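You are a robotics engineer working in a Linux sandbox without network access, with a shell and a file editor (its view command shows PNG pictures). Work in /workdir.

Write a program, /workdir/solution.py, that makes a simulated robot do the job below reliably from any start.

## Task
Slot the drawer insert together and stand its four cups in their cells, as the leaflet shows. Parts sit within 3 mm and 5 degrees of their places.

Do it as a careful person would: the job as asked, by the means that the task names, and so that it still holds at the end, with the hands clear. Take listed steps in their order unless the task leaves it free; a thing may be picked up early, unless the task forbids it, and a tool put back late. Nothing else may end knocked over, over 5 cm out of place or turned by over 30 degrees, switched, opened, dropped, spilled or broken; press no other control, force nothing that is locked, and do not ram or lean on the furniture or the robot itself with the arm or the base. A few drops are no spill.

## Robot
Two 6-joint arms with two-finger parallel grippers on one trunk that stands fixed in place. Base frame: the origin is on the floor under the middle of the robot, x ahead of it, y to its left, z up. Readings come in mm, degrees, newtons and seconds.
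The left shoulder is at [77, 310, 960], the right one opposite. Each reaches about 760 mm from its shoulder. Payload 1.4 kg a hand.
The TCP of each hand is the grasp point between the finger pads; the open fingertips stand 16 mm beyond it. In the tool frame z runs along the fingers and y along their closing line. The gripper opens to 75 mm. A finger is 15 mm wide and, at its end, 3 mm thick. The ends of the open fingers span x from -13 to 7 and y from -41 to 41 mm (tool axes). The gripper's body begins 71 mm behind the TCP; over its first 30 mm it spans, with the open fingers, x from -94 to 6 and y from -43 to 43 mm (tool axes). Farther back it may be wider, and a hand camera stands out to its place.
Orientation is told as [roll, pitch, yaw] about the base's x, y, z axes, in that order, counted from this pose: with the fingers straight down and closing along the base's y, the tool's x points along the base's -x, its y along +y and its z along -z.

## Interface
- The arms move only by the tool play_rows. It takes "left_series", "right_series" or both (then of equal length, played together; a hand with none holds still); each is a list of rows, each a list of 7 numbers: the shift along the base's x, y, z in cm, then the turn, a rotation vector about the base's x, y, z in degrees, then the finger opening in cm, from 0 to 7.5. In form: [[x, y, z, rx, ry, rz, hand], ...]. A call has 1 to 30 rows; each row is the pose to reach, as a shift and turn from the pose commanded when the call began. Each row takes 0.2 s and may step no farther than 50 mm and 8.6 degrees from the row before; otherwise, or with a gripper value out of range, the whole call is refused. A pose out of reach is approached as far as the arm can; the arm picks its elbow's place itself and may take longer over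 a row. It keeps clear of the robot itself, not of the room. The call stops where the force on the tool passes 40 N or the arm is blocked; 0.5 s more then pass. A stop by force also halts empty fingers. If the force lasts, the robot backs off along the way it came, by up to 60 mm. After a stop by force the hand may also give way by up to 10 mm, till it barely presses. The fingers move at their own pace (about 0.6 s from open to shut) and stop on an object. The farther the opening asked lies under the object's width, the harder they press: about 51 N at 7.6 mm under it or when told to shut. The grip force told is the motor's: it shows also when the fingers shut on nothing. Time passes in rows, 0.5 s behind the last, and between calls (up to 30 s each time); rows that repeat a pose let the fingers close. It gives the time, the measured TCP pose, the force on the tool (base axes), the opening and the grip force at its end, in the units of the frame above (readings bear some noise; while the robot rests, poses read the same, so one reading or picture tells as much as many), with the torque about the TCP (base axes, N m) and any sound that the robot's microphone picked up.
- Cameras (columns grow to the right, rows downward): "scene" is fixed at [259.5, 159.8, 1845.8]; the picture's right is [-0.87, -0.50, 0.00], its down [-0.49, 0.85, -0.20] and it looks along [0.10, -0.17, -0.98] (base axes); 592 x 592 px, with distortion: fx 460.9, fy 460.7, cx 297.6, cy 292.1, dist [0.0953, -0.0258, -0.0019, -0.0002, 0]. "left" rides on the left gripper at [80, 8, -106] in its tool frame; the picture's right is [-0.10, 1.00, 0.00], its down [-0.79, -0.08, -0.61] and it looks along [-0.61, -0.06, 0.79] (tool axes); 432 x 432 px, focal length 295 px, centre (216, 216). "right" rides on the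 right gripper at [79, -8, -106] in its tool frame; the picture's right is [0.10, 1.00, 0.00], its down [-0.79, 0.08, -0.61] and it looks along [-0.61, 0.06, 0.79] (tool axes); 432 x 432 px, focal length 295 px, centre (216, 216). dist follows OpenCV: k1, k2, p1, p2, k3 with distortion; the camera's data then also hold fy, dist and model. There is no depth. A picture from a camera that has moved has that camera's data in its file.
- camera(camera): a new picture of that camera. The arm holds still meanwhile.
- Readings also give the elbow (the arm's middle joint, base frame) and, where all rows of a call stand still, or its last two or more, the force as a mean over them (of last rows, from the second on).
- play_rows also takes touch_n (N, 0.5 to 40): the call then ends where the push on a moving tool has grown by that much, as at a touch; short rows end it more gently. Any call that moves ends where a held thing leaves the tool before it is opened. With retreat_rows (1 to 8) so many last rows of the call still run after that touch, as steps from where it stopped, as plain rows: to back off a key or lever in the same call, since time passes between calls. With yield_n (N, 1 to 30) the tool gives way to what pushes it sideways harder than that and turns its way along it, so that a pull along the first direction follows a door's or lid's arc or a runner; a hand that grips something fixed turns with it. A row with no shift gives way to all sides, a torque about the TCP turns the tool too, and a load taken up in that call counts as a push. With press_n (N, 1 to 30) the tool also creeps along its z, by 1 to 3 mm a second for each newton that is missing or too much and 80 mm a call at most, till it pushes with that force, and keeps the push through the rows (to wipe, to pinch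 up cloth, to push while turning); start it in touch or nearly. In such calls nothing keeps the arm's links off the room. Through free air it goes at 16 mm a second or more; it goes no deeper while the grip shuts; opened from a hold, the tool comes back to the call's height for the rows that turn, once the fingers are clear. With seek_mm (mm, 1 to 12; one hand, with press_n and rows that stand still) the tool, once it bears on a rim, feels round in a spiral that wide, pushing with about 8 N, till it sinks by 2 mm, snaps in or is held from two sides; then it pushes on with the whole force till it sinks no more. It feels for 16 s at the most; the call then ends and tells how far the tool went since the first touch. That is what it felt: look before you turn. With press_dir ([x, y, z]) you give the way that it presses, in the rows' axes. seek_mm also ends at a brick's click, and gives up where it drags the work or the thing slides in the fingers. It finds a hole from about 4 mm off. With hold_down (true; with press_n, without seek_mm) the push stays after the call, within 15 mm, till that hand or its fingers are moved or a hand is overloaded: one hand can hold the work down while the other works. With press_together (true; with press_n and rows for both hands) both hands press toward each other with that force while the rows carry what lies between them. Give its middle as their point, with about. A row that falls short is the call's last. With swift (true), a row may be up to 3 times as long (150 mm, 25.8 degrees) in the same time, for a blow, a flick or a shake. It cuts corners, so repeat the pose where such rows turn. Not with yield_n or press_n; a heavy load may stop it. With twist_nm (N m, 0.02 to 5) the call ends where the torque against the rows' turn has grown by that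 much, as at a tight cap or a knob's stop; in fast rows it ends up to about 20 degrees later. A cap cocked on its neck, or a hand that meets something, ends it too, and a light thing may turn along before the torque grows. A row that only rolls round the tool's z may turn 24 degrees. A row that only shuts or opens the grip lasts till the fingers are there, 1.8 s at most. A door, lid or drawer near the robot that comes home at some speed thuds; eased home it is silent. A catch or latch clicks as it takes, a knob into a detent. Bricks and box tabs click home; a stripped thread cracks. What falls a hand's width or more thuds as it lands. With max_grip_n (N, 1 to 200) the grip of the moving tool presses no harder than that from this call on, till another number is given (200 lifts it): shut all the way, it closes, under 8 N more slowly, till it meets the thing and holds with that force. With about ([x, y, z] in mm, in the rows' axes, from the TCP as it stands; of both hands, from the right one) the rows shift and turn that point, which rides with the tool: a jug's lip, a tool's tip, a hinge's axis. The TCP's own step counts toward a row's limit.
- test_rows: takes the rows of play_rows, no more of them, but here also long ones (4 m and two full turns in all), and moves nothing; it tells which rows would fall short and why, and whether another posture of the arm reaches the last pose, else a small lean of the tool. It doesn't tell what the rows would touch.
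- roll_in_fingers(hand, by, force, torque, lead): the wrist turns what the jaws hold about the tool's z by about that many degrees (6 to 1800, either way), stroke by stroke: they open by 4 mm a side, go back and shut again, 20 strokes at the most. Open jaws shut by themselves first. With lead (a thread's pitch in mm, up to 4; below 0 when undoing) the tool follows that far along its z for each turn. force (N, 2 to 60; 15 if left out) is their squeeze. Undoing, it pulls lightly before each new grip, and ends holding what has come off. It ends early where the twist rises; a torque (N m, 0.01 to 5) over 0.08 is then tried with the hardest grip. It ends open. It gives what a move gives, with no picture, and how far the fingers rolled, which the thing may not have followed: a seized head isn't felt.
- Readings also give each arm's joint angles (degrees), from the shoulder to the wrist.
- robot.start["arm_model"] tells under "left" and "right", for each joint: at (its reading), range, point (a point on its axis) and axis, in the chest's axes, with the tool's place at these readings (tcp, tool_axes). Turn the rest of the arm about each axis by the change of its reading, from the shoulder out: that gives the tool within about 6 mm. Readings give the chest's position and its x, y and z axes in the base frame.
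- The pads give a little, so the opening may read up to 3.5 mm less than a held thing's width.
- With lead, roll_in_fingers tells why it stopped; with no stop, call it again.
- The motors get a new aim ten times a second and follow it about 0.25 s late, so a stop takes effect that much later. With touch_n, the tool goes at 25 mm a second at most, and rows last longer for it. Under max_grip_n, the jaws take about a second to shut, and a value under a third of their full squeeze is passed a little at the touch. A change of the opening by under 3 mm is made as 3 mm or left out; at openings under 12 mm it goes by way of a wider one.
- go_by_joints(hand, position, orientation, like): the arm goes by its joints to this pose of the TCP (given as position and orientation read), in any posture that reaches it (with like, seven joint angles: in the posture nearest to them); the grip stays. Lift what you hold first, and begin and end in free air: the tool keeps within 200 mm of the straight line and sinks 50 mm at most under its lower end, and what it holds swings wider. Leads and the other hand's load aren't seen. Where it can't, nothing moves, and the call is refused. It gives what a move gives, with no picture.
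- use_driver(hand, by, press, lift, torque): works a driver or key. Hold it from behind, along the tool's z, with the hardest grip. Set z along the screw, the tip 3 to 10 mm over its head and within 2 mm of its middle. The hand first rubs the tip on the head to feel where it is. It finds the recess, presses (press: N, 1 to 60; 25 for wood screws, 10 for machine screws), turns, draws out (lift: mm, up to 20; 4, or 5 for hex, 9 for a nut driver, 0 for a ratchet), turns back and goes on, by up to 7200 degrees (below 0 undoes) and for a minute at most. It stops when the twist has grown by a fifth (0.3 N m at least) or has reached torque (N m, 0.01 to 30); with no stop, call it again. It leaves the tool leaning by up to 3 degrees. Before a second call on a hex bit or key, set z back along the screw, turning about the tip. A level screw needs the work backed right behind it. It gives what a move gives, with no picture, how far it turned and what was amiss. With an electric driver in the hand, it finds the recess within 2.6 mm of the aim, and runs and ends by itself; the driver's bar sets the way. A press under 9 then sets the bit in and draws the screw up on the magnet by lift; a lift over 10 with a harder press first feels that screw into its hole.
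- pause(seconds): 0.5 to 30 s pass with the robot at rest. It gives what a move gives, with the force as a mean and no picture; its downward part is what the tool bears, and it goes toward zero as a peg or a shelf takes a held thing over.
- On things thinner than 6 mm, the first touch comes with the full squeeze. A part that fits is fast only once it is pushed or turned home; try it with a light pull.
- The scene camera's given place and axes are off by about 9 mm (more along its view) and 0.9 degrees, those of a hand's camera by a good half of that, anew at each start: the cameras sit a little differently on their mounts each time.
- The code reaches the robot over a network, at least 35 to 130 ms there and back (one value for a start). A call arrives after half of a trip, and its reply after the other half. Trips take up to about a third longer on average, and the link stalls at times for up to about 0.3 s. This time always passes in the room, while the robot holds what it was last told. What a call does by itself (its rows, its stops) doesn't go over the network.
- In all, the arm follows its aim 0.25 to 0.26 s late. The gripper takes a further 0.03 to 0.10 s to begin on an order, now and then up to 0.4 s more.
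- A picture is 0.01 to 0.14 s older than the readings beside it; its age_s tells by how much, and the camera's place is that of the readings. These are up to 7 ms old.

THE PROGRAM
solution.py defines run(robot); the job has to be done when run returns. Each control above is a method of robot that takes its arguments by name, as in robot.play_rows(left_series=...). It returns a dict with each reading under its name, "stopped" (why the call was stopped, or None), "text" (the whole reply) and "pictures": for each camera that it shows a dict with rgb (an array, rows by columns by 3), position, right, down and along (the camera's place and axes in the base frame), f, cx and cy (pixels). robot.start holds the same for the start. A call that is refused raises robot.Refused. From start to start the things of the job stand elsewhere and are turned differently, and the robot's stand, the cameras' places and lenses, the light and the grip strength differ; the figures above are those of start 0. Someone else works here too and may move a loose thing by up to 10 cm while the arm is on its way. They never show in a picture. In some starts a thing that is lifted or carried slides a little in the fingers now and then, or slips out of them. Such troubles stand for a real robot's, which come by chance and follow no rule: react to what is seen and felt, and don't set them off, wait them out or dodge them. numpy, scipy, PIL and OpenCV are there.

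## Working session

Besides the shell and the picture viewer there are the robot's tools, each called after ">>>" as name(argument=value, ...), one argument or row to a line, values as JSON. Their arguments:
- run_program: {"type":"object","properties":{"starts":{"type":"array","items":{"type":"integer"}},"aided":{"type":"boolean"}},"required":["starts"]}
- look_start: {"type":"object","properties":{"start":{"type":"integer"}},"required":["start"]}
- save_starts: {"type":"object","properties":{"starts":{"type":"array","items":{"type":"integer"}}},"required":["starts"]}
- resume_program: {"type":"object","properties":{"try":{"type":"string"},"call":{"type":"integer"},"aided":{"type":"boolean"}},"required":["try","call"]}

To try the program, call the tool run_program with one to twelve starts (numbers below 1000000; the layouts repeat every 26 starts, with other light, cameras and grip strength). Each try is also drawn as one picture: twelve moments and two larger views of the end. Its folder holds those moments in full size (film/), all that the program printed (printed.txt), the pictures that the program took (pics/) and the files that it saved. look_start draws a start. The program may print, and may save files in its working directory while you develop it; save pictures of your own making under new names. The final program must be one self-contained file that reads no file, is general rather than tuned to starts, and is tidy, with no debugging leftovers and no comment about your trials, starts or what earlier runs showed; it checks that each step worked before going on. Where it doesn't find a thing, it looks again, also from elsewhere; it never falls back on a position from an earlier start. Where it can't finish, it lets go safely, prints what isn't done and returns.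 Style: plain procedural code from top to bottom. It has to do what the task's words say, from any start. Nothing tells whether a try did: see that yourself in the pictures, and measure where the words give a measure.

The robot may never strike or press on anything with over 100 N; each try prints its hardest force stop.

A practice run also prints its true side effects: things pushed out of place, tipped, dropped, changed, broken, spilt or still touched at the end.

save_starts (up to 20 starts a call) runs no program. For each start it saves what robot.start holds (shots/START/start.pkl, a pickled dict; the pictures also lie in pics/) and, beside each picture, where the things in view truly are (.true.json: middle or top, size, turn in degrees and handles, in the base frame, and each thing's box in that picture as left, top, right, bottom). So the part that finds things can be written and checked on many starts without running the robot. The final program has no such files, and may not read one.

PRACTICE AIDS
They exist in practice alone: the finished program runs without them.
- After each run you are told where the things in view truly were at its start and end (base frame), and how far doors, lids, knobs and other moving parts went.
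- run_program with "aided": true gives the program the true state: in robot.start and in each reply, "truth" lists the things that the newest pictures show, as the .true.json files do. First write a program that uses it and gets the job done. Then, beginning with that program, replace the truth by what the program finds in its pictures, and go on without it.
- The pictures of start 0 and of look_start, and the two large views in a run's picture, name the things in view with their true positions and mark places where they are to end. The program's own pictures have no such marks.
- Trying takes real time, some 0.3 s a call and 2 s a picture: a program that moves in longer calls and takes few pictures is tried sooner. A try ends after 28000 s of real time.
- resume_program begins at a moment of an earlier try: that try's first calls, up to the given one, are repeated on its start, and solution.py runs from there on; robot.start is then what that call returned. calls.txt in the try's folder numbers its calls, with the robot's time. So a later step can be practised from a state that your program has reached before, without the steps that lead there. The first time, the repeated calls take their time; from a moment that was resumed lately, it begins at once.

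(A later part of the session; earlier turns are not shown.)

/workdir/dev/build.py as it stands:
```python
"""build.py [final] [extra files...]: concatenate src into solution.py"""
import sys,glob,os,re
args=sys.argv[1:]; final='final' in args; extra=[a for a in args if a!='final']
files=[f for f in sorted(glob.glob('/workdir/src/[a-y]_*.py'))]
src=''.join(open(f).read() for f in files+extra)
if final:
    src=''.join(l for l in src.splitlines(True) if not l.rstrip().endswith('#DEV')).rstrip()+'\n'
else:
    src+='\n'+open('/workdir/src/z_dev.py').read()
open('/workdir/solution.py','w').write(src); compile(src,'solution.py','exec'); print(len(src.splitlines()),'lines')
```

>>> run_program(
  starts=[284,285,286,288,290,292,294,295,296,297,311,323],
)

```text
start 284: the program ran to its end; ended at 298 s after 168 calls; force stops 0; side effects: none; picture: runs/038_start284/film.png
truly, at the start (base frame, mm): insert frame middle [519.0, 104.0, 768.0], turned -92.0 degrees; short divider middle [525.0, 379.0, 765.0], turned 0.0 degrees; short divider middle [525.0, 311.0, 765.0], turned 0.0 degrees; long divider middle [525.0, 413.0, 765.0], turned 0.0 degrees; long divider middle [525.0, 345.0, 765.0], turned 0.0 degrees; long divider middle [525.0, 277.0, 765.0], turned 0.0 degrees; walnut rest bar middle [525.0, -60.0, 757.0], turned 0.0 degrees; teal insert cup middle [593.0, -161.0, 773.0], turned 17.0 degrees; white insert cup middle [412.0, -131.0, 773.0], turned -79.0 degrees; white insert cup middle [503.0, -137.0, 773.0], turned 97.0 degrees; teal insert cup middle [387.0, -234.0, 773.0], turned -31.0 degrees; brown mailer left front ear middle [397.0, -378.0, 741.0], turned to -0.0 degrees (shut 90.0, open 0.0); brown mailer front wall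 middle [396.0, -500.0, 741.0], turned to 0.0 degrees (shut 90.0, open 0.0); brown mailer right front ear middle [397.0, -623.0, 741.0], turned to -0.0 degrees (shut 90.0, open 0.0); brown mailer middle [490.0, -500.0, 741.0], turned -90.0 degrees; brown mailer left outer wall middle [490.0, -369.0, 741.0], turned to 0.0 degrees (shut 90.0, open 0.0)
truly, at the end (base frame, mm): insert frame middle [502.0, 109.0, 768.0], turned -90.0 degrees; short divider middle [518.0, 363.0, 771.0], turned 0.0 degrees; short divider middle [581.0, 108.0, 771.0], turned -90.0 degrees; long divider middle [525.0, 412.0, 765.0], turned 0.0 degrees; long divider middle [525.0, 343.0, 765.0], turned 0.0 degrees; long divider middle [525.0, 277.0, 765.0], turned 0.0 degrees; walnut rest bar middle [525.0, -60.0, 757.0], turned 0.0 degrees; teal insert cup middle [593.0, -161.0, 773.0], turned 17.0 degrees; white insert cup middle [412.0, -131.0, 773.0], turned -79.0 degrees; white insert cup middle [503.0, -137.0, 773.0], turned 97.0 degrees; teal insert cup middle [387.0, -234.0, 773.0], turned -31.0 degrees; brown mailer front wall middle [396.0, -500.0, 741.0], turned to 0.0 degrees (shut 90.0, open 0.0); brown mailer left front ear middle [397.0, -378.0, 741.0], turned to -0.0 degrees (shut 90.0, open 0.0); brown mailer right front ear middle [397.0, -623.0, 741.0], turned to -0.0 degrees (shut 90.0, open 0.0); brown mailer middle [490.0, -500.0, 741.0], turned -90.0 degrees; brown mailer left outer wall middle [490.0, -369.0, 741.0], turned to 0.0 degrees (shut 90.0, open 0.0)
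truly, parts that move: brown mailer left front ear turns from 90 (shut) to 0 (open) degrees: -0 at the start, -0 to -0 on the way, -0 at the end; brown mailer front wall turns from 90 (shut) to 0 (open) degrees: 0 at the start, 0 to 0 on the way, 0 at the end; brown mailer right front ear turns from 90 (shut) to 0 (open) degrees: -0 at the start, -0 to -0 on the way, -0 at the end; brown mailer left outer wall turns from 90 (shut) to 0 (open) degrees: 0 at the start, 0 to 0 on the way, 0 at the end; brown mailer left inner wall turns from 90 (shut) to 0 (open) degrees: 0 at the start, 0 to 0 on the way, 0 at the end; brown mailer left wall top turns from 90 (shut) to 0 (open) degrees: 0 at the start, 0 to 0 on the way, 0 at the end; brown mailer left back ear turns from 90 (shut) to 0 (open) degrees: 0 at the start, 0 to 0 on the way, 0 at the end
Gave up: the left hand missed the short 2.
Not in place: short 2, long 1, long 2, long 3, bar, teal cup 1, teal cup 2, white cup 1, white cup 2.

start 285: the program ran to its end; ended at 1263 s after 740 calls; force stops 0; side effects: none; picture: runs/038_start285/film.png
truly, at the start (base frame, mm): insert frame middle [552.0, 7.0, 768.0], turned 94.0 degrees; short divider middle [525.0, 279.0, 765.0], turned 0.0 degrees; short divider middle [525.0, 211.0, 765.0], turned 0.0 degrees; long divider middle [525.0, 313.0, 765.0], turned 0.0 degrees; long divider middle [525.0, 245.0, 765.0], turned 0.0 degrees; long divider middle [525.0, 177.0, 765.0], turned 0.0 degrees; walnut rest bar middle [525.0, -160.0, 757.0], turned 0.0 degrees; teal insert cup middle [497.0, -250.0, 773.0], turned -179.0 degrees; white insert cup middle [396.0, -213.0, 773.0], turned -101.0 degrees; white insert cup middle [691.0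, -205.0, 773.0], turned 103.0 degrees; teal insert cup middle [649.0, -336.0, 773.0], turned -113.0 degrees; brown mailer left front ear middle [397.0, -478.0, 741.0], turned to -0.0 degrees (shut 90.0, open 0.0); brown mailer front wall middle [396.0, -600.0, 741.0], turned to 0.0 degrees (shut 90.0, open 0.0); brown mailer left outer wall middle [490.0, -469.0, 741.0], turned to 0.0 degrees (shut 90.0, open 0.0); brown mailer left wall top middle [490.0, -433.0, 741.0], turned to 0.0 degrees (shut 90.0, open 0.0); brown mailer left inner wall middle [490.0, -398.0, 741.0], turned to 0.0 degrees (shut 90.0, open 0.0)
truly, at the end (base frame, mm): insert frame middle [529.0, 4.0, 768.0], turned 90.0 degrees; short divider middle [514.0, 4.0, 771.0], turned -90.0 degrees; short divider middle [451.0, 4.0, 771.0], turned -90.0 degrees; long divider middle [529.0, -56.0, 771.0], turned -180.0 degrees; long divider middle [529.0, 4.0, 771.0], turned -180.0 degrees; long divider middle [529.0, 65.0, 771.0], turned -180.0 degrees; walnut rest bar middle [599.0, 5.0, 789.0], turned 90.0 degrees; teal insert cup middle [482.0, 95.0, 779.0], turned -89.0 degrees; white insert cup middle [482.0, -26.0, 779.0], turned -89.0 degrees; white insert cup middle [420.0, 35.0, 779.0], turned -180.0 degrees; teal insert cup middle [418.0, -89.0, 779.0], turned -90.0 degrees; brown mailer left front ear middle [397.0, -478.0, 741.0], turned to -0.0 degrees (shut 90.0, open 0.0); brown mailer front wall middle [396.0, -600.0, 741.0], turned to 0.0 degrees (shut 90.0, open 0.0); brown mailer left wall top middle [490.0, -433.0, 741.0], turned to 0.0 degrees (shut 90.0, open 0.0); brown mailer left outer wall middle [490.0, -469.0, 741.0], turned to 0.0 degrees (shut 90.0, open 0.0); brown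 mailer left inner wall middle [490.0, -398.0, 741.0], turned to 0.0 degrees (shut 90.0, open 0.0)
truly, parts that move: brown mailer left front ear turns from 90 (shut) to 0 (open) degrees: -0 at the start, -0 to -0 on the way, -0 at the end; brown mailer front wall turns from 90 (shut) to 0 (open) degrees: 0 at the start, 0 to 0 on the way, 0 at the end; brown mailer left outer wall turns from 90 (shut) to 0 (open) degrees: 0 at the start, 0 to 0 on the way, 0 at the end; brown mailer left wall top turns from 90 (shut) to 0 (open) degrees: 0 at the start, 0 to 0 on the way, 0 at the end; brown mailer left inner wall turns from 90 (shut) to 0 (open) degrees: 0 at the start, 0 to 0 on the way, 0 at the end; brown mailer left back ear turns from 90 (shut) to 0 (open) degrees: 0 at the start, 0 to 0 on the way, 0 at the end; brown mailer left lid wing turns from 90 (shut) to 0 (open) degrees: 0 at the start, 0 to 0 on the way, 0 at the end
Gave up: the right hand missed the teal cup 2.
Not in place: teal cup 2.

start 286: the program ran to its end; ended at 914 s after 556 calls; force stops 0; side effects: none; picture: runs/038_start286/film.png
truly, at the start (base frame, mm): insert frame middle [520.0, 0.0, 768.0], turned -91.0 degrees; short divider middle [525.0, 279.0, 765.0], turned 0.0 degrees; short divider middle [525.0, 211.0, 765.0], turned 0.0 degrees; long divider middle [525.0, 313.0, 765.0], turned 0.0 degrees; long divider middle [525.0, 245.0, 765.0], turned 0.0 degrees; long divider middle [525.0, 177.0, 765.0], turned 0.0 degrees; walnut rest bar middle [525.0, -160.0, 757.0], turned 0.0 degrees; teal insert cup middle [720.0, -299.0, 773.0], turned -161.0 degrees; white insert cup middle [365.0, -224.0, 773.0], turned 28.0 degrees; white insert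 cup middle [454.0, -305.0, 773.0], turned -87.0 degrees; teal insert cup middle [371.0, -310.0, 773.0], turned -159.0 degrees; brown mailer left inner wall middle [490.0, -398.0, 741.0], turned to 0.0 degrees (shut 90.0, open 0.0); brown mailer left wall top middle [490.0, -433.0, 741.0], turned to 0.0 degrees (shut 90.0, open 0.0); brown mailer left front ear middle [397.0, -478.0, 741.0], turned to -0.0 degrees (shut 90.0, open 0.0); brown mailer left outer wall middle [490.0, -469.0, 741.0], turned to 0.0 degrees (shut 90.0, open 0.0)
truly, at the end (base frame, mm): insert frame middle [498.0, 7.0, 768.0], turned -91.0 degrees; short divider middle [513.0, 7.0, 771.0], turned -91.0 degrees; short divider middle [576.0, 6.0, 771.0], turned -91.0 degrees; long divider middle [499.0, 68.0, 771.0], turned -1.0 degrees; long divider middle [497.0, 7.0, 771.0], turned -1.0 degrees; long divider middle [496.0, -53.0, 771.0], turned -1.0 degrees; walnut rest bar middle [428.0, 8.0, 789.0], turned 89.0 degrees; teal insert cup middle [542.0, -84.0, 779.0], turned 179.0 degrees; white insert cup middle [606.0, -25.0, 779.0], turned -1.0 degrees; white insert cup middle [543.0, 36.0, 779.0], turned -90.0 degrees; teal insert cup middle [609.0, 96.0, 779.0], turned -91.0 degrees; brown mailer left front ear middle [397.0, -478.0, 741.0], turned to -0.0 degrees (shut 90.0, open 0.0); brown mailer front wall middle [396.0, -600.0, 741.0], turned to 0.0 degrees (shut 90.0, open 0.0); brown mailer left wall top middle [490.0, -433.0, 741.0], turned to 0.0 degrees (shut 90.0, open 0.0); brown mailer left outer wall middle [490.0, -469.0, 741.0], turned to 0.0 degrees (shut 90.0, open 0.0); brown mailer left inner wall middle [490.0, -398.0, 741.0], turned to 0.0 degrees (shut 90.0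, open 0.0)
truly, parts that move: brown mailer left inner wall turns from 90 (shut) to 0 (open) degrees: 0 at the start, 0 to 0 on the way, 0 at the end; brown mailer left wall top turns from 90 (shut) to 0 (open) degrees: 0 at the start, 0 to 0 on the way, 0 at the end; brown mailer left front ear turns from 90 (shut) to 0 (open) degrees: -0 at the start, -0 to -0 on the way, -0 at the end; brown mailer left outer wall turns from 90 (shut) to 0 (open) degrees: 0 at the start, 0 to 0 on the way, 0 at the end; brown mailer left back ear turns from 90 (shut) to 0 (open) degrees: 0 at the start, 0 to 0 on the way, 0 at the end; brown mailer front wall turns from 90 (shut) to 0 (open) degrees: 0 at the start, 0 to 0 on the way, 0 at the end; brown mailer left lid wing turns from 90 (shut) to 0 (open) degrees: 0 at the start, 0 to 0 on the way, 0 at the end
All dividers, the bar and the cups are in their places.

start 288: the program ran to its end; ended at 1060 s after 696 calls; force stops 0; side effects: none; picture: runs/038_start288/film.png
truly, at the start (base frame, mm): insert frame middle [504.0, -95.0, 768.0], turned -84.0 degrees; short divider middle [525.0, 179.0, 765.0], turned 0.0 degrees; short divider middle [525.0, 111.0, 765.0], turned 0.0 degrees; long divider middle [525.0, 213.0, 765.0], turned 0.0 degrees; long divider middle [525.0, 145.0, 765.0], turned 0.0 degrees; long divider middle [525.0, 77.0, 765.0], turned 0.0 degrees; walnut rest bar middle [525.0, -260.0, 757.0], turned 0.0 degrees; teal insert cup middle [439.0, -406.0, 773.0], turned -86.0 degrees; white insert cup middle [571.0, -322.0, 773.0], turned -95.0 degrees; white insert cup middle [659.0, -335.0, 773.0], turned -55.0 degrees; teal insert cup middle [672.0, -419.0,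 773.0], turned 165.0 degrees; brown mailer left front ear middle [397.0, -578.0, 741.0], turned to -0.0 degrees (shut 90.0, open 0.0); brown mailer front wall middle [396.0, -700.0, 741.0], turned to 0.0 degrees (shut 90.0, open 0.0); brown mailer left inner wall middle [490.0, -498.0, 741.0], turned to 0.0 degrees (shut 90.0, open 0.0); brown mailer left wall top middle [490.0, -533.0, 741.0], turned to 0.0 degrees (shut 90.0, open 0.0); brown mailer left outer wall middle [490.0, -569.0, 741.0], turned to 0.0 degrees (shut 90.0, open 0.0)
truly, at the end (base frame, mm): insert frame middle [481.0, -94.0, 768.0], turned -92.0 degrees; short divider middle [496.0, -95.0, 771.0], turned -92.0 degrees; short divider middle [559.0, -97.0, 771.0], turned -92.0 degrees; long divider middle [482.0, -34.0, 771.0], turned -2.0 degrees; long divider middle [481.0, -95.0, 771.0], turned -2.0 degrees; long divider middle [479.0, -155.0, 771.0], turned -2.0 degrees; walnut rest bar middle [411.0, -93.0, 789.0], turned 88.0 degrees; teal insert cup middle [593.0, -6.0, 779.0], turned -92.0 degrees; white insert cup middle [590.0, -129.0, 779.0], turned -92.0 degrees; white insert cup middle [528.0, -65.0, 779.0], turned -91.0 degrees; teal insert cup middle [525.0, -186.0, 779.0], turned 178.0 degrees; brown mailer left front ear middle [397.0, -578.0, 741.0], turned to -0.0 degrees (shut 90.0, open 0.0); brown mailer left inner wall middle [490.0, -498.0, 741.0], turned to 0.0 degrees (shut 90.0, open 0.0); brown mailer left wall top middle [490.0, -533.0, 741.0], turned to 0.0 degrees (shut 90.0, open 0.0); brown mailer left outer wall middle [490.0, -569.0, 741.0], turned to 0.0 degrees (shut 90.0, open 0.0); brown mailer front wall middle [396.0, -700.0, 741.0], turned to 0.0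 degrees (shut 90.0, open 0.0)
truly, parts that move: brown mailer left front ear turns from 90 (shut) to 0 (open) degrees: -0 at the start, -0 to -0 on the way, -0 at the end; brown mailer front wall turns from 90 (shut) to 0 (open) degrees: 0 at the start, 0 to 0 on the way, 0 at the end; brown mailer left inner wall turns from 90 (shut) to 0 (open) degrees: 0 at the start, 0 to 0 on the way, 0 at the end; brown mailer left wall top turns from 90 (shut) to 0 (open) degrees: 0 at the start, 0 to 0 on the way, 0 at the end; brown mailer left outer wall turns from 90 (shut) to 0 (open) degrees: 0 at the start, 0 to 0 on the way, 0 at the end; brown mailer left back ear turns from 90 (shut) to 0 (open) degrees: 0 at the start, 0 to 0 on the way, 0 at the end; brown mailer left lid wing turns from 90 (shut) to 0 (open) degrees: 0 at the start, 0 to 0 on the way, 0 at the end
All dividers, the bar and the cups are in their places.

start 290: the program ran to its end; ended at 920 s after 582 calls; force stops 0; side effects: none; picture: runs/038_start290/film.png
truly, at the start (base frame, mm): insert frame middle [495.0, -7.0, 768.0], turned -91.0 degrees; short divider middle [525.0, 279.0, 765.0], turned 0.0 degrees; short divider middle [525.0, 211.0, 765.0], turned 0.0 degrees; long divider middle [525.0, 313.0, 765.0], turned 0.0 degrees; long divider middle [525.0, 245.0, 765.0], turned 0.0 degrees; long divider middle [525.0, 177.0, 765.0], turned 0.0 degrees; walnut rest bar middle [525.0, -160.0, 757.0], turned 0.0 degrees; teal insert cup middle [592.0, -213.0, 773.0], turned -4.0 degrees; white insert cup middle [416.0, -228.0, 773.0], turned -72.0 degrees; white insert cup middle [388.0, -334.0, 773.0], turned -162.0 degrees; teal insert cup middle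 [644.0, -296.0, 773.0], turned 139.0 degrees; brown mailer left front ear middle [397.0, -478.0, 741.0], turned to -0.0 degrees (shut 90.0, open 0.0); brown mailer front wall middle [396.0, -600.0, 741.0], turned to 0.0 degrees (shut 90.0, open 0.0); brown mailer left outer wall middle [490.0, -469.0, 741.0], turned to 0.0 degrees (shut 90.0, open 0.0); brown mailer left wall top middle [490.0, -433.0, 741.0], turned to 0.0 degrees (shut 90.0, open 0.0); brown mailer left inner wall middle [490.0, -398.0, 741.0], turned to 0.0 degrees (shut 90.0, open 0.0)
truly, at the end (base frame, mm): insert frame middle [470.0, 7.0, 768.0], turned -91.0 degrees; short divider middle [485.0, 7.0, 771.0], turned -91.0 degrees; short divider middle [548.0, 6.0, 771.0], turned -91.0 degrees; long divider middle [471.0, 67.0, 771.0], turned -1.0 degrees; long divider middle [470.0, 7.0, 771.0], turned -1.0 degrees; long divider middle [469.0, -54.0, 771.0], turned -1.0 degrees; walnut rest bar middle [400.0, 8.0, 789.0], turned 89.0 degrees; teal insert cup middle [580.0, 96.0, 779.0], turned 89.0 degrees; white insert cup middle [518.0, 37.0, 779.0], turned -90.0 degrees; white insert cup middle [579.0, -25.0, 779.0], turned 179.0 degrees; teal insert cup middle [516.0, -85.0, 779.0], turned 179.0 degrees; brown mailer left front ear middle [397.0, -478.0, 741.0], turned to -0.0 degrees (shut 90.0, open 0.0); brown mailer front wall middle [396.0, -600.0, 741.0], turned to 0.0 degrees (shut 90.0, open 0.0); brown mailer left outer wall middle [490.0, -469.0, 741.0], turned to 0.0 degrees (shut 90.0, open 0.0); brown mailer left wall top middle [490.0, -433.0, 741.0], turned to 0.0 degrees (shut 90.0, open 0.0); brown mailer left inner wall middle [490.0, -398.0, 741.0], turned to 0.0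 degrees (shut 90.0, open 0.0)
truly, parts that move: brown mailer left front ear turns from 90 (shut) to 0 (open) degrees: -0 at the start, -0 to -0 on the way, -0 at the end; brown mailer front wall turns from 90 (shut) to 0 (open) degrees: 0 at the start, 0 to 0 on the way, 0 at the end; brown mailer left outer wall turns from 90 (shut) to 0 (open) degrees: 0 at the start, 0 to 0 on the way, 0 at the end; brown mailer left wall top turns from 90 (shut) to 0 (open) degrees: 0 at the start, 0 to 0 on the way, 0 at the end; brown mailer left inner wall turns from 90 (shut) to 0 (open) degrees: 0 at the start, 0 to 0 on the way, 0 at the end; brown mailer left back ear turns from 90 (shut) to 0 (open) degrees: 0 at the start, 0 to 0 on the way, 0 at the end; brown mailer left lid wing turns from 90 (shut) to 0 (open) degrees: 0 at the start, 0 to 0 on the way, 0 at the end
All dividers, the bar and the cups are in their places.

start 292: the program ran to its end; ended at 900 s after 575 calls; force stops 0; side effects: none; picture: runs/038_start292/film.png
truly, at the start (base frame, mm): insert frame middle [487.0, 22.0, 768.0], turned -91.0 degrees; short divider middle [525.0, 279.0, 765.0], turned 0.0 degrees; short divider middle [525.0, 211.0, 765.0], turned 0.0 degrees; long divider middle [525.0, 313.0, 765.0], turned 0.0 degrees; long divider middle [525.0, 245.0, 765.0], turned 0.0 degrees; long divider middle [525.0, 177.0, 765.0], turned 0.0 degrees; walnut rest bar middle [525.0, -160.0, 757.0], turned 0.0 degrees; teal insert cup middle [618.0, -288.0, 773.0], turned -14.0 degrees; white insert cup middle [385.0, -282.0, 773.0], turned 46.0 degrees; white insert cup middle [725.0, -274.0, 773.0], turned 121.0 degrees; teal insert cup middle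 [491.0, -262.0, 773.0], turned -96.0 degrees; brown mailer left front ear middle [397.0, -478.0, 741.0], turned to -0.0 degrees (shut 90.0, open 0.0); brown mailer front wall middle [396.0, -600.0, 741.0], turned to 0.0 degrees (shut 90.0, open 0.0); brown mailer left outer wall middle [490.0, -469.0, 741.0], turned to 0.0 degrees (shut 90.0, open 0.0); brown mailer left wall top middle [490.0, -433.0, 741.0], turned to 0.0 degrees (shut 90.0, open 0.0); brown mailer left inner wall middle [490.0, -398.0, 741.0], turned to 0.0 degrees (shut 90.0, open 0.0)
truly, at the end (base frame, mm): insert frame middle [465.0, 8.0, 768.0], turned -90.0 degrees; short divider middle [480.0, 8.0, 771.0], turned -90.0 degrees; short divider middle [543.0, 8.0, 771.0], turned -90.0 degrees; long divider middle [465.0, 69.0, 771.0], turned 0.0 degrees; long divider middle [465.0, 8.0, 771.0], turned 0.0 degrees; long divider middle [465.0, -52.0, 771.0], turned 0.0 degrees; walnut rest bar middle [396.0, 8.0, 789.0], turned 90.0 degrees; teal insert cup middle [511.0, -82.0, 779.0], turned 0.0 degrees; white insert cup middle [574.0, -23.0, 779.0], turned 0.0 degrees; white insert cup middle [512.0, 39.0, 779.0], turned 90.0 degrees; teal insert cup middle [576.0, 99.0, 779.0], turned -90.0 degrees; brown mailer left front ear middle [397.0, -478.0, 741.0], turned to -0.0 degrees (shut 90.0, open 0.0); brown mailer front wall middle [396.0, -600.0, 741.0], turned to 0.0 degrees (shut 90.0, open 0.0); brown mailer left wall top middle [490.0, -433.0, 741.0], turned to 0.0 degrees (shut 90.0, open 0.0); brown mailer left outer wall middle [490.0, -469.0, 741.0], turned to 0.0 degrees (shut 90.0, open 0.0); brown mailer left inner wall middle [490.0, -398.0, 741.0], turned to 0.0 degrees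 (shut 90.0, open 0.0)
truly, parts that move: brown mailer left front ear turns from 90 (shut) to 0 (open) degrees: -0 at the start, -0 to -0 on the way, -0 at the end; brown mailer front wall turns from 90 (shut) to 0 (open) degrees: 0 at the start, 0 to 0 on the way, 0 at the end; brown mailer left outer wall turns from 90 (shut) to 0 (open) degrees: 0 at the start, 0 to 0 on the way, 0 at the end; brown mailer left wall top turns from 90 (shut) to 0 (open) degrees: 0 at the start, 0 to 0 on the way, 0 at the end; brown mailer left inner wall turns from 90 (shut) to 0 (open) degrees: 0 at the start, 0 to 0 on the way, 0 at the end; brown mailer left back ear turns from 90 (shut) to 0 (open) degrees: 0 at the start, 0 to 0 on the way, 0 at the end; brown mailer left lid wing turns from 90 (shut) to 0 (open) degrees: 0 at the start, 0 to 0 on the way, 0 at the end
All dividers, the bar and the cups are in their places.

start 294: the program ran to its end; ended at 907 s after 580 calls; force stops 0; side effects: none; picture: runs/038_start294/film.png
truly, at the start (base frame, mm): insert frame middle [510.0, 4.0, 768.0], turned -89.0 degrees; short divider middle [525.0, 279.0, 765.0], turned 0.0 degrees; short divider middle [525.0, 211.0, 765.0], turned 0.0 degrees; long divider middle [525.0, 313.0, 765.0], turned 0.0 degrees; long divider middle [525.0, 245.0, 765.0], turned 0.0 degrees; long divider middle [525.0, 177.0, 765.0], turned 0.0 degrees; walnut rest bar middle [525.0, -160.0, 757.0], turned 0.0 degrees; teal insert cup middle [782.0, -263.0, 773.0], turned 73.0 degrees; white insert cup middle [388.0, -226.0, 773.0], turned 58.0 degrees; white insert cup middle [614.0, -325.0, 773.0], turned 93.0 degrees; teal insert cup middle [507.0, -224.0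, 773.0], turned -108.0 degrees; brown mailer left front ear middle [397.0, -478.0, 741.0], turned to -0.0 degrees (shut 90.0, open 0.0); brown mailer front wall middle [396.0, -600.0, 741.0], turned to 0.0 degrees (shut 90.0, open 0.0); brown mailer left outer wall middle [490.0, -469.0, 741.0], turned to 0.0 degrees (shut 90.0, open 0.0); brown mailer left wall top middle [490.0, -433.0, 741.0], turned to 0.0 degrees (shut 90.0, open 0.0); brown mailer left inner wall middle [490.0, -398.0, 741.0], turned to 0.0 degrees (shut 90.0, open 0.0)
truly, at the end (base frame, mm): insert frame middle [484.0, 8.0, 768.0], turned -90.0 degrees; short divider middle [498.0, 8.0, 771.0], turned -90.0 degrees; short divider middle [561.0, 7.0, 771.0], turned -90.0 degrees; long divider middle [484.0, 68.0, 771.0], turned 0.0 degrees; long divider middle [483.0, 8.0, 771.0], turned 0.0 degrees; long divider middle [483.0, -53.0, 771.0], turned 0.0 degrees; walnut rest bar middle [413.0, 8.0, 789.0], turned 89.0 degrees; teal insert cup middle [529.0, -83.0, 779.0], turned 90.0 degrees; white insert cup middle [594.0, -23.0, 779.0], turned 90.0 degrees; white insert cup middle [530.0, 37.0, 779.0], turned 90.0 degrees; teal insert cup middle [593.0, 99.0, 779.0], turned -91.0 degrees; brown mailer left front ear middle [397.0, -478.0, 741.0], turned to -0.0 degrees (shut 90.0, open 0.0); brown mailer front wall middle [396.0, -600.0, 741.0], turned to 0.0 degrees (shut 90.0, open 0.0); brown mailer left wall top middle [490.0, -433.0, 741.0], turned to 0.0 degrees (shut 90.0, open 0.0); brown mailer left outer wall middle [490.0, -469.0, 741.0], turned to 0.0 degrees (shut 90.0, open 0.0); brown mailer left inner wall middle [490.0, -398.0, 741.0], turned to 0.0 degrees (shut 90.0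, open 0.0)
truly, parts that move: brown mailer left front ear turns from 90 (shut) to 0 (open) degrees: -0 at the start, -0 to -0 on the way, -0 at the end; brown mailer front wall turns from 90 (shut) to 0 (open) degrees: 0 at the start, 0 to 0 on the way, 0 at the end; brown mailer left outer wall turns from 90 (shut) to 0 (open) degrees: 0 at the start, 0 to 0 on the way, 0 at the end; brown mailer left wall top turns from 90 (shut) to 0 (open) degrees: 0 at the start, 0 to 0 on the way, 0 at the end; brown mailer left inner wall turns from 90 (shut) to 0 (open) degrees: 0 at the start, 0 to 0 on the way, 0 at the end; brown mailer left back ear turns from 90 (shut) to 0 (open) degrees: 0 at the start, 0 to 0 on the way, 0 at the end; brown mailer left lid wing turns from 90 (shut) to 0 (open) degrees: 0 at the start, 0 to 0 on the way, 0 at the end; brown mailer tuck flap turns from 90 (shut) to 0 (open) degrees: -0 at the start, -0 to -0 on the way, -0 at the end
All dividers, the bar and the cups are in their places.

start 295: the program ran to its end; ended at 908 s after 551 calls; force stops 0; side effects: none; picture: runs/038_start295/film.png
truly, at the start (base frame, mm): insert frame middle [496.0, -30.0, 768.0], turned -90.0 degrees; short divider middle [525.0, 229.0, 765.0], turned 0.0 degrees; short divider middle [525.0, 161.0, 765.0], turned 0.0 degrees; long divider middle [525.0, 263.0, 765.0], turned 0.0 degrees; long divider middle [525.0, 195.0, 765.0], turned 0.0 degrees; long divider middle [525.0, 127.0, 765.0], turned 0.0 degrees; walnut rest bar middle [525.0, -210.0, 757.0], turned 0.0 degrees; teal insert cup middle [602.0, -332.0, 773.0], turned -158.0 degrees; white insert cup middle [486.0, -362.0, 773.0], turned -164.0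 degrees; white insert cup middle [377.0, -403.0, 773.0], turned 124.0 degrees; teal insert cup middle [471.0, -266.0, 773.0], turned -49.0 degrees; brown mailer left front ear middle [397.0, -528.0, 741.0], turned to -0.0 degrees (shut 90.0, open 0.0); brown mailer front wall middle [396.0, -650.0, 741.0], turned to 0.0 degrees (shut 90.0, open 0.0); brown mailer left wall top middle [490.0, -483.0, 741.0], turned to 0.0 degrees (shut 90.0, open 0.0); brown mailer left outer wall middle [490.0, -519.0, 741.0], turned to 0.0 degrees (shut 90.0, open 0.0); brown mailer left inner wall middle [490.0, -448.0, 741.0], turned to 0.0 degrees (shut 90.0, open 0.0)
truly, at the end (base frame, mm): insert frame middle [473.0, -40.0, 768.0], turned -90.0 degrees; short divider middle [488.0, -40.0, 771.0], turned -90.0 degrees; short divider middle [551.0, -39.0, 771.0], turned -90.0 degrees; long divider middle [472.0, 20.0, 771.0], turned 0.0 degrees; long divider middle [473.0, -40.0, 771.0], turned 0.0 degrees; long divider middle [473.0, -100.0, 771.0], turned 0.0 degrees; walnut rest bar middle [403.0, -40.0, 789.0], turned 90.0 degrees; teal insert cup middle [521.0, -130.0, 779.0], turned -180.0 degrees; white insert cup middle [520.0, -9.0, 779.0], turned -179.0 degrees; white insert cup middle [584.0, -69.0, 779.0], turned -179.0 degrees; teal insert cup middle [581.0, 52.0, 779.0], turned -89.0 degrees; brown mailer left front ear middle [397.0, -528.0, 741.0], turned to -0.0 degrees (shut 90.0, open 0.0); brown mailer left inner wall middle [490.0, -448.0, 741.0], turned to 0.0 degrees (shut 90.0, open 0.0); brown mailer left wall top middle [490.0, -483.0, 741.0], turned to 0.0 degrees (shut 90.0, open 0.0); brown mailer left outer wall middle [490.0, -519.0, 741.0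], turned to 0.0 degrees (shut 90.0, open 0.0); brown mailer front wall middle [396.0, -650.0, 741.0], turned to 0.0 degrees (shut 90.0, open 0.0)
truly, parts that move: brown mailer left front ear turns from 90 (shut) to 0 (open) degrees: -0 at the start, -0 to -0 on the way, -0 at the end; brown mailer front wall turns from 90 (shut) to 0 (open) degrees: 0 at the start, 0 to 0 on the way, 0 at the end; brown mailer left wall top turns from 90 (shut) to 0 (open) degrees: 0 at the start, 0 to 0 on the way, 0 at the end; brown mailer left outer wall turns from 90 (shut) to 0 (open) degrees: 0 at the start, 0 to 0 on the way, 0 at the end; brown mailer left inner wall turns from 90 (shut) to 0 (open) degrees: 0 at the start, 0 to 0 on the way, 0 at the end; brown mailer left back ear turns from 90 (shut) to 0 (open) degrees: 0 at the start, 0 to 0 on the way, 0 at the end; brown mailer left lid wing turns from 90 (shut) to 0 (open) degrees: 0 at the start, 0 to 0 on the way, 0 at the end
All dividers, the bar and the cups are in their places.

start 296: the program ran to its end; ended at 923 s after 567 calls; force stops 0; side effects: none; picture: runs/038_start296/film.png
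truly, at the start (base frame, mm): insert frame middle [526.0, 17.0, 768.0], turned -94.0 degrees; short divider middle [525.0, 279.0, 765.0], turned 0.0 degrees; short divider middle [525.0, 211.0, 765.0], turned 0.0 degrees; long divider middle [525.0, 313.0, 765.0], turned 0.0 degrees; long divider middle [525.0, 245.0, 765.0], turned 0.0 degrees; long divider middle [525.0, 177.0, 765.0], turned 0.0 degrees; walnut rest bar middle [525.0, -160.0, 757.0], turned 0.0 degrees; teal insert cup middle [453.0, -218.0, 773.0], turned -94.0 degrees; white insert cup middle [408.0, -305.0, 773.0], turned -80.0 degrees; white insert cup middle [579.0, -231.0, 773.0], turned -148.0 degrees; teal insert cup middle [753.0, -285.0, 773.0], turned -2.0 degrees; brown mailer left inner wall middle [490.0, -398.0, 741.0], turned to 0.0 degrees (shut 90.0, open 0.0); brown mailer left wall top middle [490.0, -433.0, 741.0], turned to 0.0 degrees (shut 90.0, open 0.0); brown mailer left front ear middle [397.0, -478.0, 741.0], turned to -0.0 degrees (shut 90.0, open 0.0); brown mailer left outer wall middle [490.0, -469.0, 741.0], turned to 0.0 degrees (shut 90.0, open 0.0); brown mailer left back ear middle [583.0, -478.0, 741.0], turned to 0.0 degrees (shut 90.0, open 0.0)
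truly, at the end (base frame, mm): insert frame middle [504.0, 6.0, 768.0], turned -91.0 degrees; short divider middle [518.0, 5.0, 771.0], turned -91.0 degrees; short divider middle [581.0, 4.0, 771.0], turned -91.0 degrees; long divider middle [505.0, 66.0, 771.0], turned -1.0 degrees; long divider middle [503.0, 6.0, 771.0], turned -1.0 degrees; long divider middle [502.0, -55.0, 771.0], turned -1.0 degrees; walnut rest bar middle [434.0, 7.0, 789.0], turned 89.0 degrees; teal insert cup middle [616.0, 94.0, 779.0], turned -92.0 degrees; white insert cup middle [612.0, -26.0, 779.0], turned -91.0 degrees; white insert cup middle [551.0, 36.0, 779.0], turned 179.0 degrees; teal insert cup middle [547.0, -85.0, 779.0], turned -1.0 degrees; brown mailer left front ear middle [397.0, -478.0, 741.0], turned to -0.0 degrees (shut 90.0, open 0.0); brown mailer front wall middle [396.0, -600.0, 741.0], turned to 0.0 degrees (shut 90.0, open 0.0); brown mailer left wall top middle [490.0, -433.0, 741.0], turned to 0.0 degrees (shut 90.0, open 0.0); brown mailer left outer wall middle [490.0, -469.0, 741.0], turned to 0.0 degrees (shut 90.0, open 0.0); brown mailer left inner wall middle [490.0, -398.0, 741.0], turned to 0.0 degrees (shut 90.0, open 0.0)
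truly, parts that move: brown mailer left inner wall turns from 90 (shut) to 0 (open) degrees: 0 at the start, 0 to 0 on the way, 0 at the end; brown mailer left wall top turns from 90 (shut) to 0 (open) degrees: 0 at the start, 0 to 0 on the way, 0 at the end; brown mailer left front ear turns from 90 (shut) to 0 (open) degrees: -0 at the start, -0 to -0 on the way, -0 at the end; brown mailer left outer wall turns from 90 (shut) to 0 (open) degrees: 0 at the start, 0 to 0 on the way, 0 at the end; brown mailer left back ear turns from 90 (shut) to 0 (open) degrees: 0 at the start, 0 to 0 on the way, 0 at the end; brown mailer front wall turns from 90 (shut) to 0 (open) degrees: 0 at the start, 0 to 0 on the way, 0 at the end; brown mailer right front ear turns from 90 (shut) to 0 (open) degrees: -0 at the start, -0 to -0 on the way, -0 at the end; brown mailer left lid wing turns from 90 (shut) to 0 (open) degrees: 0 at the start, 0 to 0 on the way, 0 at the end
All dividers, the bar and the cups are in their places.

start 297: the program ran to its end; ended at 1058 s after 619 calls; force stops 0; side effects: none; picture: runs/038_start297/film.png
truly, at the start (base frame, mm): insert frame middle [539.0, -50.0, 768.0], turned 87.0 degrees; short divider middle [525.0, 229.0, 765.0], turned 0.0 degrees; short divider middle [525.0, 161.0, 765.0], turned 0.0 degrees; long divider middle [525.0, 263.0, 765.0], turned 0.0 degrees; long divider middle [525.0, 195.0, 765.0], turned 0.0 degrees; long divider middle [525.0, 127.0, 765.0], turned 0.0 degrees; walnut rest bar middle [525.0, -210.0, 757.0], turned 0.0 degrees; teal insert cup middle [385.0, -343.0, 773.0], turned -105.0 degrees; white insert cup middle [362.0, -242.0, 773.0], turned -4.0 degrees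; white insert cup middle [766.0, -288.0, 773.0], turned 163.0 degrees; teal insert cup middle [582.0, -298.0, 773.0], turned -94.0 degrees; brown mailer left inner wall middle [490.0, -448.0, 741.0], turned to 0.0 degrees (shut 90.0, open 0.0); brown mailer left wall top middle [490.0, -483.0, 741.0], turned to 0.0 degrees (shut 90.0, open 0.0); brown mailer left outer wall middle [490.0, -519.0, 741.0], turned to 0.0 degrees (shut 90.0, open 0.0)
truly, at the end (base frame, mm): insert frame middle [518.0, -42.0, 768.0], turned 90.0 degrees; short divider middle [503.0, -42.0, 771.0], turned -90.0 degrees; short divider middle [440.0, -42.0, 771.0], turned -90.0 degrees; long divider middle [517.0, -102.0, 771.0], turned 180.0 degrees; long divider middle [518.0, -42.0, 771.0], turned 180.0 degrees; long divider middle [518.0, 18.0, 771.0], turned 180.0 degrees; walnut rest bar middle [588.0, -42.0, 789.0], turned 90.0 degrees; teal insert cup middle [473.0, 49.0, 779.0], turned -1.0 degrees; white insert cup middle [471.0, -72.0, 779.0], turned 0.0 degrees; white insert cup middle [409.0, -11.0, 779.0], turned -91.0 degrees; teal insert cup middle [407.0, -132.0, 779.0], turned -91.0 degrees; brown mailer left front ear middle [397.0, -528.0, 741.0], turned to -0.0 degrees (shut 90.0, open 0.0); brown mailer left inner wall middle [490.0, -448.0, 741.0], turned to 0.0 degrees (shut 90.0, open 0.0); brown mailer left wall top middle [490.0, -483.0, 741.0], turned to 0.0 degrees (shut 90.0, open 0.0); brown mailer left outer wall middle [490.0, -519.0, 741.0], turned to 0.0 degrees (shut 90.0, open 0.0); brown mailer front wall middle [396.0, -650.0, 741.0], turned to 0.0 degrees (shut 90.0, open 0.0)
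truly, parts that move: brown mailer left inner wall turns from 90 (shut) to 0 (open) degrees: 0 at the start, 0 to 0 on the way, 0 at the end; brown mailer left wall top turns from 90 (shut) to 0 (open) degrees: 0 at the start, 0 to 0 on the way, 0 at the end; brown mailer left outer wall turns from 90 (shut) to 0 (open) degrees: 0 at the start, 0 to 0 on the way, 0 at the end; brown mailer left front ear turns from 90 (shut) to 0 (open) degrees: -0 at the start, -0 to -0 on the way, -0 at the end; brown mailer left back ear turns from 90 (shut) to 0 (open) degrees: 0 at the start, 0 to 0 on the way, 0 at the end; brown mailer front wall turns from 90 (shut) to 0 (open) degrees: 0 at the start, 0 to 0 on the way, 0 at the end; brown mailer right front ear turns from 90 (shut) to 0 (open) degrees: -0 at the start, -0 to -0 on the way, -0 at the end; brown mailer left lid wing turns from 90 (shut) to 0 (open) degrees: 0 at the start, 0 to 0 on the way, 0 at the end
All dividers, the bar and the cups are in their places.

start 311: the program ran to its end; ended at 1302 s after 783 calls; force stops 0; side effects: none; picture: runs/038_start311/film.png
truly, at the start (base frame, mm): insert frame middle [552.0, 7.0, 768.0], turned 94.0 degrees; short divider middle [525.0, 279.0, 765.0], turned 0.0 degrees; short divider middle [525.0, 211.0, 765.0], turned 0.0 degrees; long divider middle [525.0, 313.0, 765.0], turned 0.0 degrees; long divider middle [525.0, 245.0, 765.0], turned 0.0 degrees; long divider middle [525.0, 177.0, 765.0], turned 0.0 degrees; walnut rest bar middle [525.0, -160.0, 757.0], turned 0.0 degrees; teal insert cup middle [497.0, -250.0, 773.0], turned -179.0 degrees; white insert cup middle [396.0, -213.0, 773.0], turned -101.0 degrees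; white insert cup middle [691.0, -205.0, 773.0], turned 103.0 degrees; teal insert cup middle [649.0, -336.0, 773.0], turned -113.0 degrees; brown mailer left front ear middle [397.0, -478.0, 741.0], turned to -0.0 degrees (shut 90.0, open 0.0); brown mailer front wall middle [396.0, -600.0, 741.0], turned to 0.0 degrees (shut 90.0, open 0.0); brown mailer left outer wall middle [490.0, -469.0, 741.0], turned to 0.0 degrees (shut 90.0, open 0.0); brown mailer left wall top middle [490.0, -433.0, 741.0], turned to 0.0 degrees (shut 90.0, open 0.0); brown mailer left inner wall middle [490.0, -398.0, 741.0], turned to 0.0 degrees (shut 90.0, open 0.0)
truly, at the end (base frame, mm): insert frame middle [528.0, 8.0, 768.0], turned 91.0 degrees; short divider middle [512.0, 8.0, 771.0], turned -89.0 degrees; short divider middle [449.0, 7.0, 771.0], turned -89.0 degrees; long divider middle [528.0, -52.0, 771.0], turned -179.0 degrees; long divider middle [527.0, 8.0, 771.0], turned -179.0 degrees; long divider middle [526.0, 69.0, 771.0], turned -179.0 degrees; walnut rest bar middle [597.0, 10.0, 789.0], turned 91.0 degrees; teal insert cup middle [480.0, 97.0, 779.0], turned -89.0 degrees; white insert cup middle [481.0, -22.0, 779.0], turned -89.0 degrees; white insert cup middle [418.0, 38.0, 779.0], turned -179.0 degrees; teal insert cup middle [421.0, -83.0, 779.0], turned -89.0 degrees; brown mailer left front ear middle [397.0, -478.0, 741.0], turned to -0.0 degrees (shut 90.0, open 0.0); brown mailer front wall middle [396.0, -600.0, 741.0], turned to 0.0 degrees (shut 90.0, open 0.0); brown mailer left wall top middle [490.0, -433.0, 741.0], turned to 0.0 degrees (shut 90.0, open 0.0); brown mailer left outer wall middle [490.0, -469.0, 741.0], turned to 0.0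 degrees (shut 90.0, open 0.0); brown mailer left inner wall middle [490.0, -398.0, 741.0], turned to 0.0 degrees (shut 90.0, open 0.0)
truly, parts that move: brown mailer left front ear turns from 90 (shut) to 0 (open) degrees: -0 at the start, -0 to -0 on the way, -0 at the end; brown mailer front wall turns from 90 (shut) to 0 (open) degrees: 0 at the start, 0 to 0 on the way, 0 at the end; brown mailer left outer wall turns from 90 (shut) to 0 (open) degrees: 0 at the start, 0 to 0 on the way, 0 at the end; brown mailer left wall top turns from 90 (shut) to 0 (open) degrees: 0 at the start, 0 to 0 on the way, 0 at the end; brown mailer left inner wall turns from 90 (shut) to 0 (open) degrees: 0 at the start, 0 to 0 on the way, 0 at the end; brown mailer left back ear turns from 90 (shut) to 0 (open) degrees: 0 at the start, 0 to 0 on the way, 0 at the end; brown mailer left lid wing turns from 90 (shut) to 0 (open) degrees: 0 at the start, 0 to 0 on the way, 0 at the end
All dividers, the bar and the cups are in their places.

start 323: the program ran to its end; ended at 1049 s after 606 calls; force stops 0; side effects: none; picture: runs/038_start323/film.png
truly, at the start (base frame, mm): insert frame middle [539.0, -50.0, 768.0], turned 87.0 degrees; short divider middle [525.0, 229.0, 765.0], turned 0.0 degrees; short divider middle [525.0, 161.0, 765.0], turned 0.0 degrees; long divider middle [525.0, 263.0, 765.0], turned 0.0 degrees; long divider middle [525.0, 195.0, 765.0], turned 0.0 degrees; long divider middle [525.0, 127.0, 765.0], turned 0.0 degrees; walnut rest bar middle [525.0, -210.0, 757.0], turned 0.0 degrees; teal insert cup middle [385.0, -343.0, 773.0], turned -105.0 degrees; white insert cup middle [362.0, -242.0, 773.0], turned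 -4.0 degrees; white insert cup middle [766.0, -288.0, 773.0], turned 163.0 degrees; teal insert cup middle [582.0, -298.0, 773.0], turned -94.0 degrees; brown mailer left front ear middle [397.0, -528.0, 741.0], turned to -0.0 degrees (shut 90.0, open 0.0); brown mailer front wall middle [396.0, -650.0, 741.0], turned to 0.0 degrees (shut 90.0, open 0.0); brown mailer left wall top middle [490.0, -483.0, 741.0], turned to 0.0 degrees (shut 90.0, open 0.0); brown mailer left outer wall middle [490.0, -519.0, 741.0], turned to 0.0 degrees (shut 90.0, open 0.0); brown mailer left inner wall middle [490.0, -448.0, 741.0], turned to 0.0 degrees (shut 90.0, open 0.0)
truly, at the end (base frame, mm): insert frame middle [518.0, -41.0, 768.0], turned 90.0 degrees; short divider middle [503.0, -41.0, 771.0], turned -91.0 degrees; short divider middle [440.0, -41.0, 771.0], turned -91.0 degrees; long divider middle [517.0, -102.0, 771.0], turned 180.0 degrees; long divider middle [518.0, -41.0, 771.0], turned 180.0 degrees; long divider middle [519.0, 19.0, 771.0], turned 180.0 degrees; walnut rest bar middle [588.0, -42.0, 789.0], turned 89.0 degrees; teal insert cup middle [474.0, 48.0, 779.0], turned -1.0 degrees; white insert cup middle [472.0, -70.0, 779.0], turned 0.0 degrees; white insert cup middle [409.0, -10.0, 779.0], turned -91.0 degrees; teal insert cup middle [408.0, -131.0, 779.0], turned -91.0 degrees; brown mailer left front ear middle [397.0, -528.0, 741.0], turned to -0.0 degrees (shut 90.0, open 0.0); brown mailer left inner wall middle [490.0, -448.0, 741.0], turned to 0.0 degrees (shut 90.0, open 0.0); brown mailer left wall top middle [490.0, -483.0, 741.0], turned to 0.0 degrees (shut 90.0, open 0.0); brown mailer left outer wall middle [490.0, -519.0,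 741.0], turned to 0.0 degrees (shut 90.0, open 0.0); brown mailer front wall middle [396.0, -650.0, 741.0], turned to 0.0 degrees (shut 90.0, open 0.0)
truly, parts that move: brown mailer left front ear turns from 90 (shut) to 0 (open) degrees: -0 at the start, -0 to -0 on the way, -0 at the end; brown mailer front wall turns from 90 (shut) to 0 (open) degrees: 0 at the start, 0 to 0 on the way, 0 at the end; brown mailer left wall top turns from 90 (shut) to 0 (open) degrees: 0 at the start, 0 to 0 on the way, 0 at the end; brown mailer left outer wall turns from 90 (shut) to 0 (open) degrees: 0 at the start, 0 to 0 on the way, 0 at the end; brown mailer left inner wall turns from 90 (shut) to 0 (open) degrees: 0 at the start, 0 to 0 on the way, 0 at the end; brown mailer left back ear turns from 90 (shut) to 0 (open) degrees: 0 at the start, 0 to 0 on the way, 0 at the end; brown mailer left lid wing turns from 90 (shut) to 0 (open) degrees: 0 at the start, 0 to 0 on the way, 0 at the end
All dividers, the bar and the cups are in their places.
```

```bash
cd /workdir; python3 dev/build.py; for d in runs/038_*; do echo -n "$(basename $d):$(grep -c pause $d/calls.txt) "; done
```

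```text
1910 lines
038_start284:1 038_start285:0 038_start286:0 038_start288:0 038_start290:0 038_start292:0 038_start294:0 038_start295:0 038_start296:0 038_start297:0 038_start311:0 038_start323:0 
```

>>> run_program(
  starts=[284,285],
  aided=true,
)

```text
start 284: the program ran to its end; ended at 931 s after 564 calls; force stops 0; side effects: none; picture: runs/039_start284/film.png
truly, at the start (base frame, mm): insert frame middle [519.0, 104.0, 768.0], turned -92.0 degrees; short divider middle [525.0, 379.0, 765.0], turned 0.0 degrees; short divider middle [525.0, 311.0, 765.0], turned 0.0 degrees; long divider middle [525.0, 413.0, 765.0], turned 0.0 degrees; long divider middle [525.0, 345.0, 765.0], turned 0.0 degrees; long divider middle [525.0, 277.0, 765.0], turned 0.0 degrees; walnut rest bar middle [525.0, -60.0, 757.0], turned 0.0 degrees; teal insert cup middle [593.0, -161.0, 773.0], turned 17.0 degrees; white insert cup middle [412.0, -131.0, 773.0], turned -79.0 degrees; white insert cup middle [503.0, -137.0, 773.0], turned 97.0 degrees; teal insert cup middle [387.0, -234.0, 773.0], turned -31.0 degrees; brown mailer left front ear middle [397.0, -378.0, 741.0], turned to -0.0 degrees (shut 90.0, open 0.0); brown mailer front wall middle [396.0, -500.0, 741.0], turned to 0.0 degrees (shut 90.0, open 0.0); brown mailer right front ear middle [397.0, -623.0, 741.0], turned to -0.0 degrees (shut 90.0, open 0.0); brown mailer middle [490.0, -500.0, 741.0], turned -90.0 degrees; brown mailer left outer wall middle [490.0, -369.0, 741.0], turned to 0.0 degrees (shut 90.0, open 0.0)
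truly, at the end (base frame, mm): insert frame middle [493.0, 105.0, 768.0], turned -91.0 degrees; short divider middle [508.0, 105.0, 771.0], turned -91.0 degrees; short divider middle [570.0, 104.0, 771.0], turned -91.0 degrees; long divider middle [494.0, 165.0, 771.0], turned -1.0 degrees; long divider middle [493.0, 105.0, 771.0], turned -1.0 degrees; long divider middle [491.0, 45.0, 771.0], turned -1.0 degrees; walnut rest bar middle [423.0, 107.0, 789.0], turned 89.0 degrees; teal insert cup middle [536.0, 15.0, 779.0], turned 0.0 degrees; white insert cup middle [601.0, 72.0, 779.0], turned -1.0 degrees; white insert cup middle [539.0, 134.0, 779.0], turned 179.0 degrees; teal insert cup middle [602.0, 194.0, 779.0], turned 0.0 degrees; brown mailer front wall middle [396.0, -500.0, 741.0], turned to 0.0 degrees (shut 90.0, open 0.0); brown mailer left front ear middle [397.0, -378.0, 741.0], turned to -0.0 degrees (shut 90.0, open 0.0); brown mailer right front ear middle [397.0, -623.0, 741.0], turned to -0.0 degrees (shut 90.0, open 0.0); brown mailer middle [490.0, -500.0, 741.0], turned -90.0 degrees; brown mailer left outer wall middle [490.0, -369.0, 741.0], turned to 0.0 degrees (shut 90.0, open 0.0)
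truly, parts that move: brown mailer left front ear turns from 90 (shut) to 0 (open) degrees: -0 at the start, -0 to -0 on the way, -0 at the end; brown mailer front wall turns from 90 (shut) to 0 (open) degrees: 0 at the start, 0 to 0 on the way, 0 at the end; brown mailer right front ear turns from 90 (shut) to 0 (open) degrees: -0 at the start, -0 to -0 on the way, -0 at the end; brown mailer left outer wall turns from 90 (shut) to 0 (open) degrees: 0 at the start, 0 to 0 on the way, 0 at the end; brown mailer left inner wall turns from 90 (shut) to 0 (open) degrees: 0 at the start, 0 to 0 on the way, 0 at the end; brown mailer left wall top turns from 90 (shut) to 0 (open) degrees: 0 at the start, 0 to 0 on the way, 0 at the end; brown mailer left back ear turns from 90 (shut) to 0 (open) degrees: 0 at the start, 0 to 0 on the way, 0 at the end; brown mailer left lid wing turns from 90 (shut) to 0 (open) degrees: 0 at the start, 0 to 0 on the way, 0 at the end
All dividers, the bar and the cups are in their places.

start 285: the program ran to its end; ended at 1072 s after 624 calls; force stops 0; side effects: none; picture: runs/039_start285/film.png
truly, at the start (base frame, mm): insert frame middle [552.0, 7.0, 768.0], turned 94.0 degrees; short divider middle [525.0, 279.0, 765.0], turned 0.0 degrees; short divider middle [525.0, 211.0, 765.0], turned 0.0 degrees; long divider middle [525.0, 313.0, 765.0], turned 0.0 degrees; long divider middle [525.0, 245.0, 765.0], turned 0.0 degrees; long divider middle [525.0, 177.0, 765.0], turned 0.0 degrees; walnut rest bar middle [525.0, -160.0, 757.0], turned 0.0 degrees; teal insert cup middle [497.0, -250.0, 773.0], turned -179.0 degrees; white insert cup middle [396.0, -213.0, 773.0], turned -101.0 degrees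; white insert cup middle [691.0, -205.0, 773.0], turned 103.0 degrees; teal insert cup middle [649.0, -336.0, 773.0], turned -113.0 degrees; brown mailer left front ear middle [397.0, -478.0, 741.0], turned to -0.0 degrees (shut 90.0, open 0.0); brown mailer front wall middle [396.0, -600.0, 741.0], turned to 0.0 degrees (shut 90.0, open 0.0); brown mailer left outer wall middle [490.0, -469.0, 741.0], turned to 0.0 degrees (shut 90.0, open 0.0); brown mailer left wall top middle [490.0, -433.0, 741.0], turned to 0.0 degrees (shut 90.0, open 0.0); brown mailer left inner wall middle [490.0, -398.0, 741.0], turned to 0.0 degrees (shut 90.0, open 0.0)
truly, at the end (base frame, mm): insert frame middle [529.0, 7.0, 768.0], turned 90.0 degrees; short divider middle [514.0, 7.0, 771.0], turned -90.0 degrees; short divider middle [451.0, 7.0, 771.0], turned -90.0 degrees; long divider middle [529.0, -54.0, 771.0], turned -180.0 degrees; long divider middle [529.0, 7.0, 771.0], turned -180.0 degrees; long divider middle [529.0, 68.0, 771.0], turned -180.0 degrees; walnut rest bar middle [599.0, 7.0, 789.0], turned 90.0 degrees; teal insert cup middle [482.0, 97.0, 779.0], turned -89.0 degrees; white insert cup middle [483.0, -23.0, 779.0], turned -89.0 degrees; white insert cup middle [419.0, 37.0, 779.0], turned -180.0 degrees; teal insert cup middle [420.0, -84.0, 779.0], turned -90.0 degrees; brown mailer left front ear middle [397.0, -478.0, 741.0], turned to -0.0 degrees (shut 90.0, open 0.0); brown mailer front wall middle [396.0, -600.0, 741.0], turned to 0.0 degrees (shut 90.0, open 0.0); brown mailer left wall top middle [490.0, -433.0, 741.0], turned to 0.0 degrees (shut 90.0, open 0.0); brown mailer left outer wall middle [490.0, -469.0, 741.0], turned to 0.0 degrees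 (shut 90.0, open 0.0); brown mailer left inner wall middle [490.0, -398.0, 741.0], turned to 0.0 degrees (shut 90.0, open 0.0)
truly, parts that move: brown mailer left front ear turns from 90 (shut) to 0 (open) degrees: -0 at the start, -0 to -0 on the way, -0 at the end; brown mailer front wall turns from 90 (shut) to 0 (open) degrees: 0 at the start, 0 to 0 on the way, 0 at the end; brown mailer left outer wall turns from 90 (shut) to 0 (open) degrees: 0 at the start, 0 to 0 on the way, 0 at the end; brown mailer left wall top turns from 90 (shut) to 0 (open) degrees: 0 at the start, 0 to 0 on the way, 0 at the end; brown mailer left inner wall turns from 90 (shut) to 0 (open) degrees: 0 at the start, 0 to 0 on the way, 0 at the end; brown mailer left back ear turns from 90 (shut) to 0 (open) degrees: 0 at the start, 0 to 0 on the way, 0 at the end; brown mailer left lid wing turns from 90 (shut) to 0 (open) degrees: 0 at the start, 0 to 0 on the way, 0 at the end
All dividers, the bar and the cups are in their places.
```

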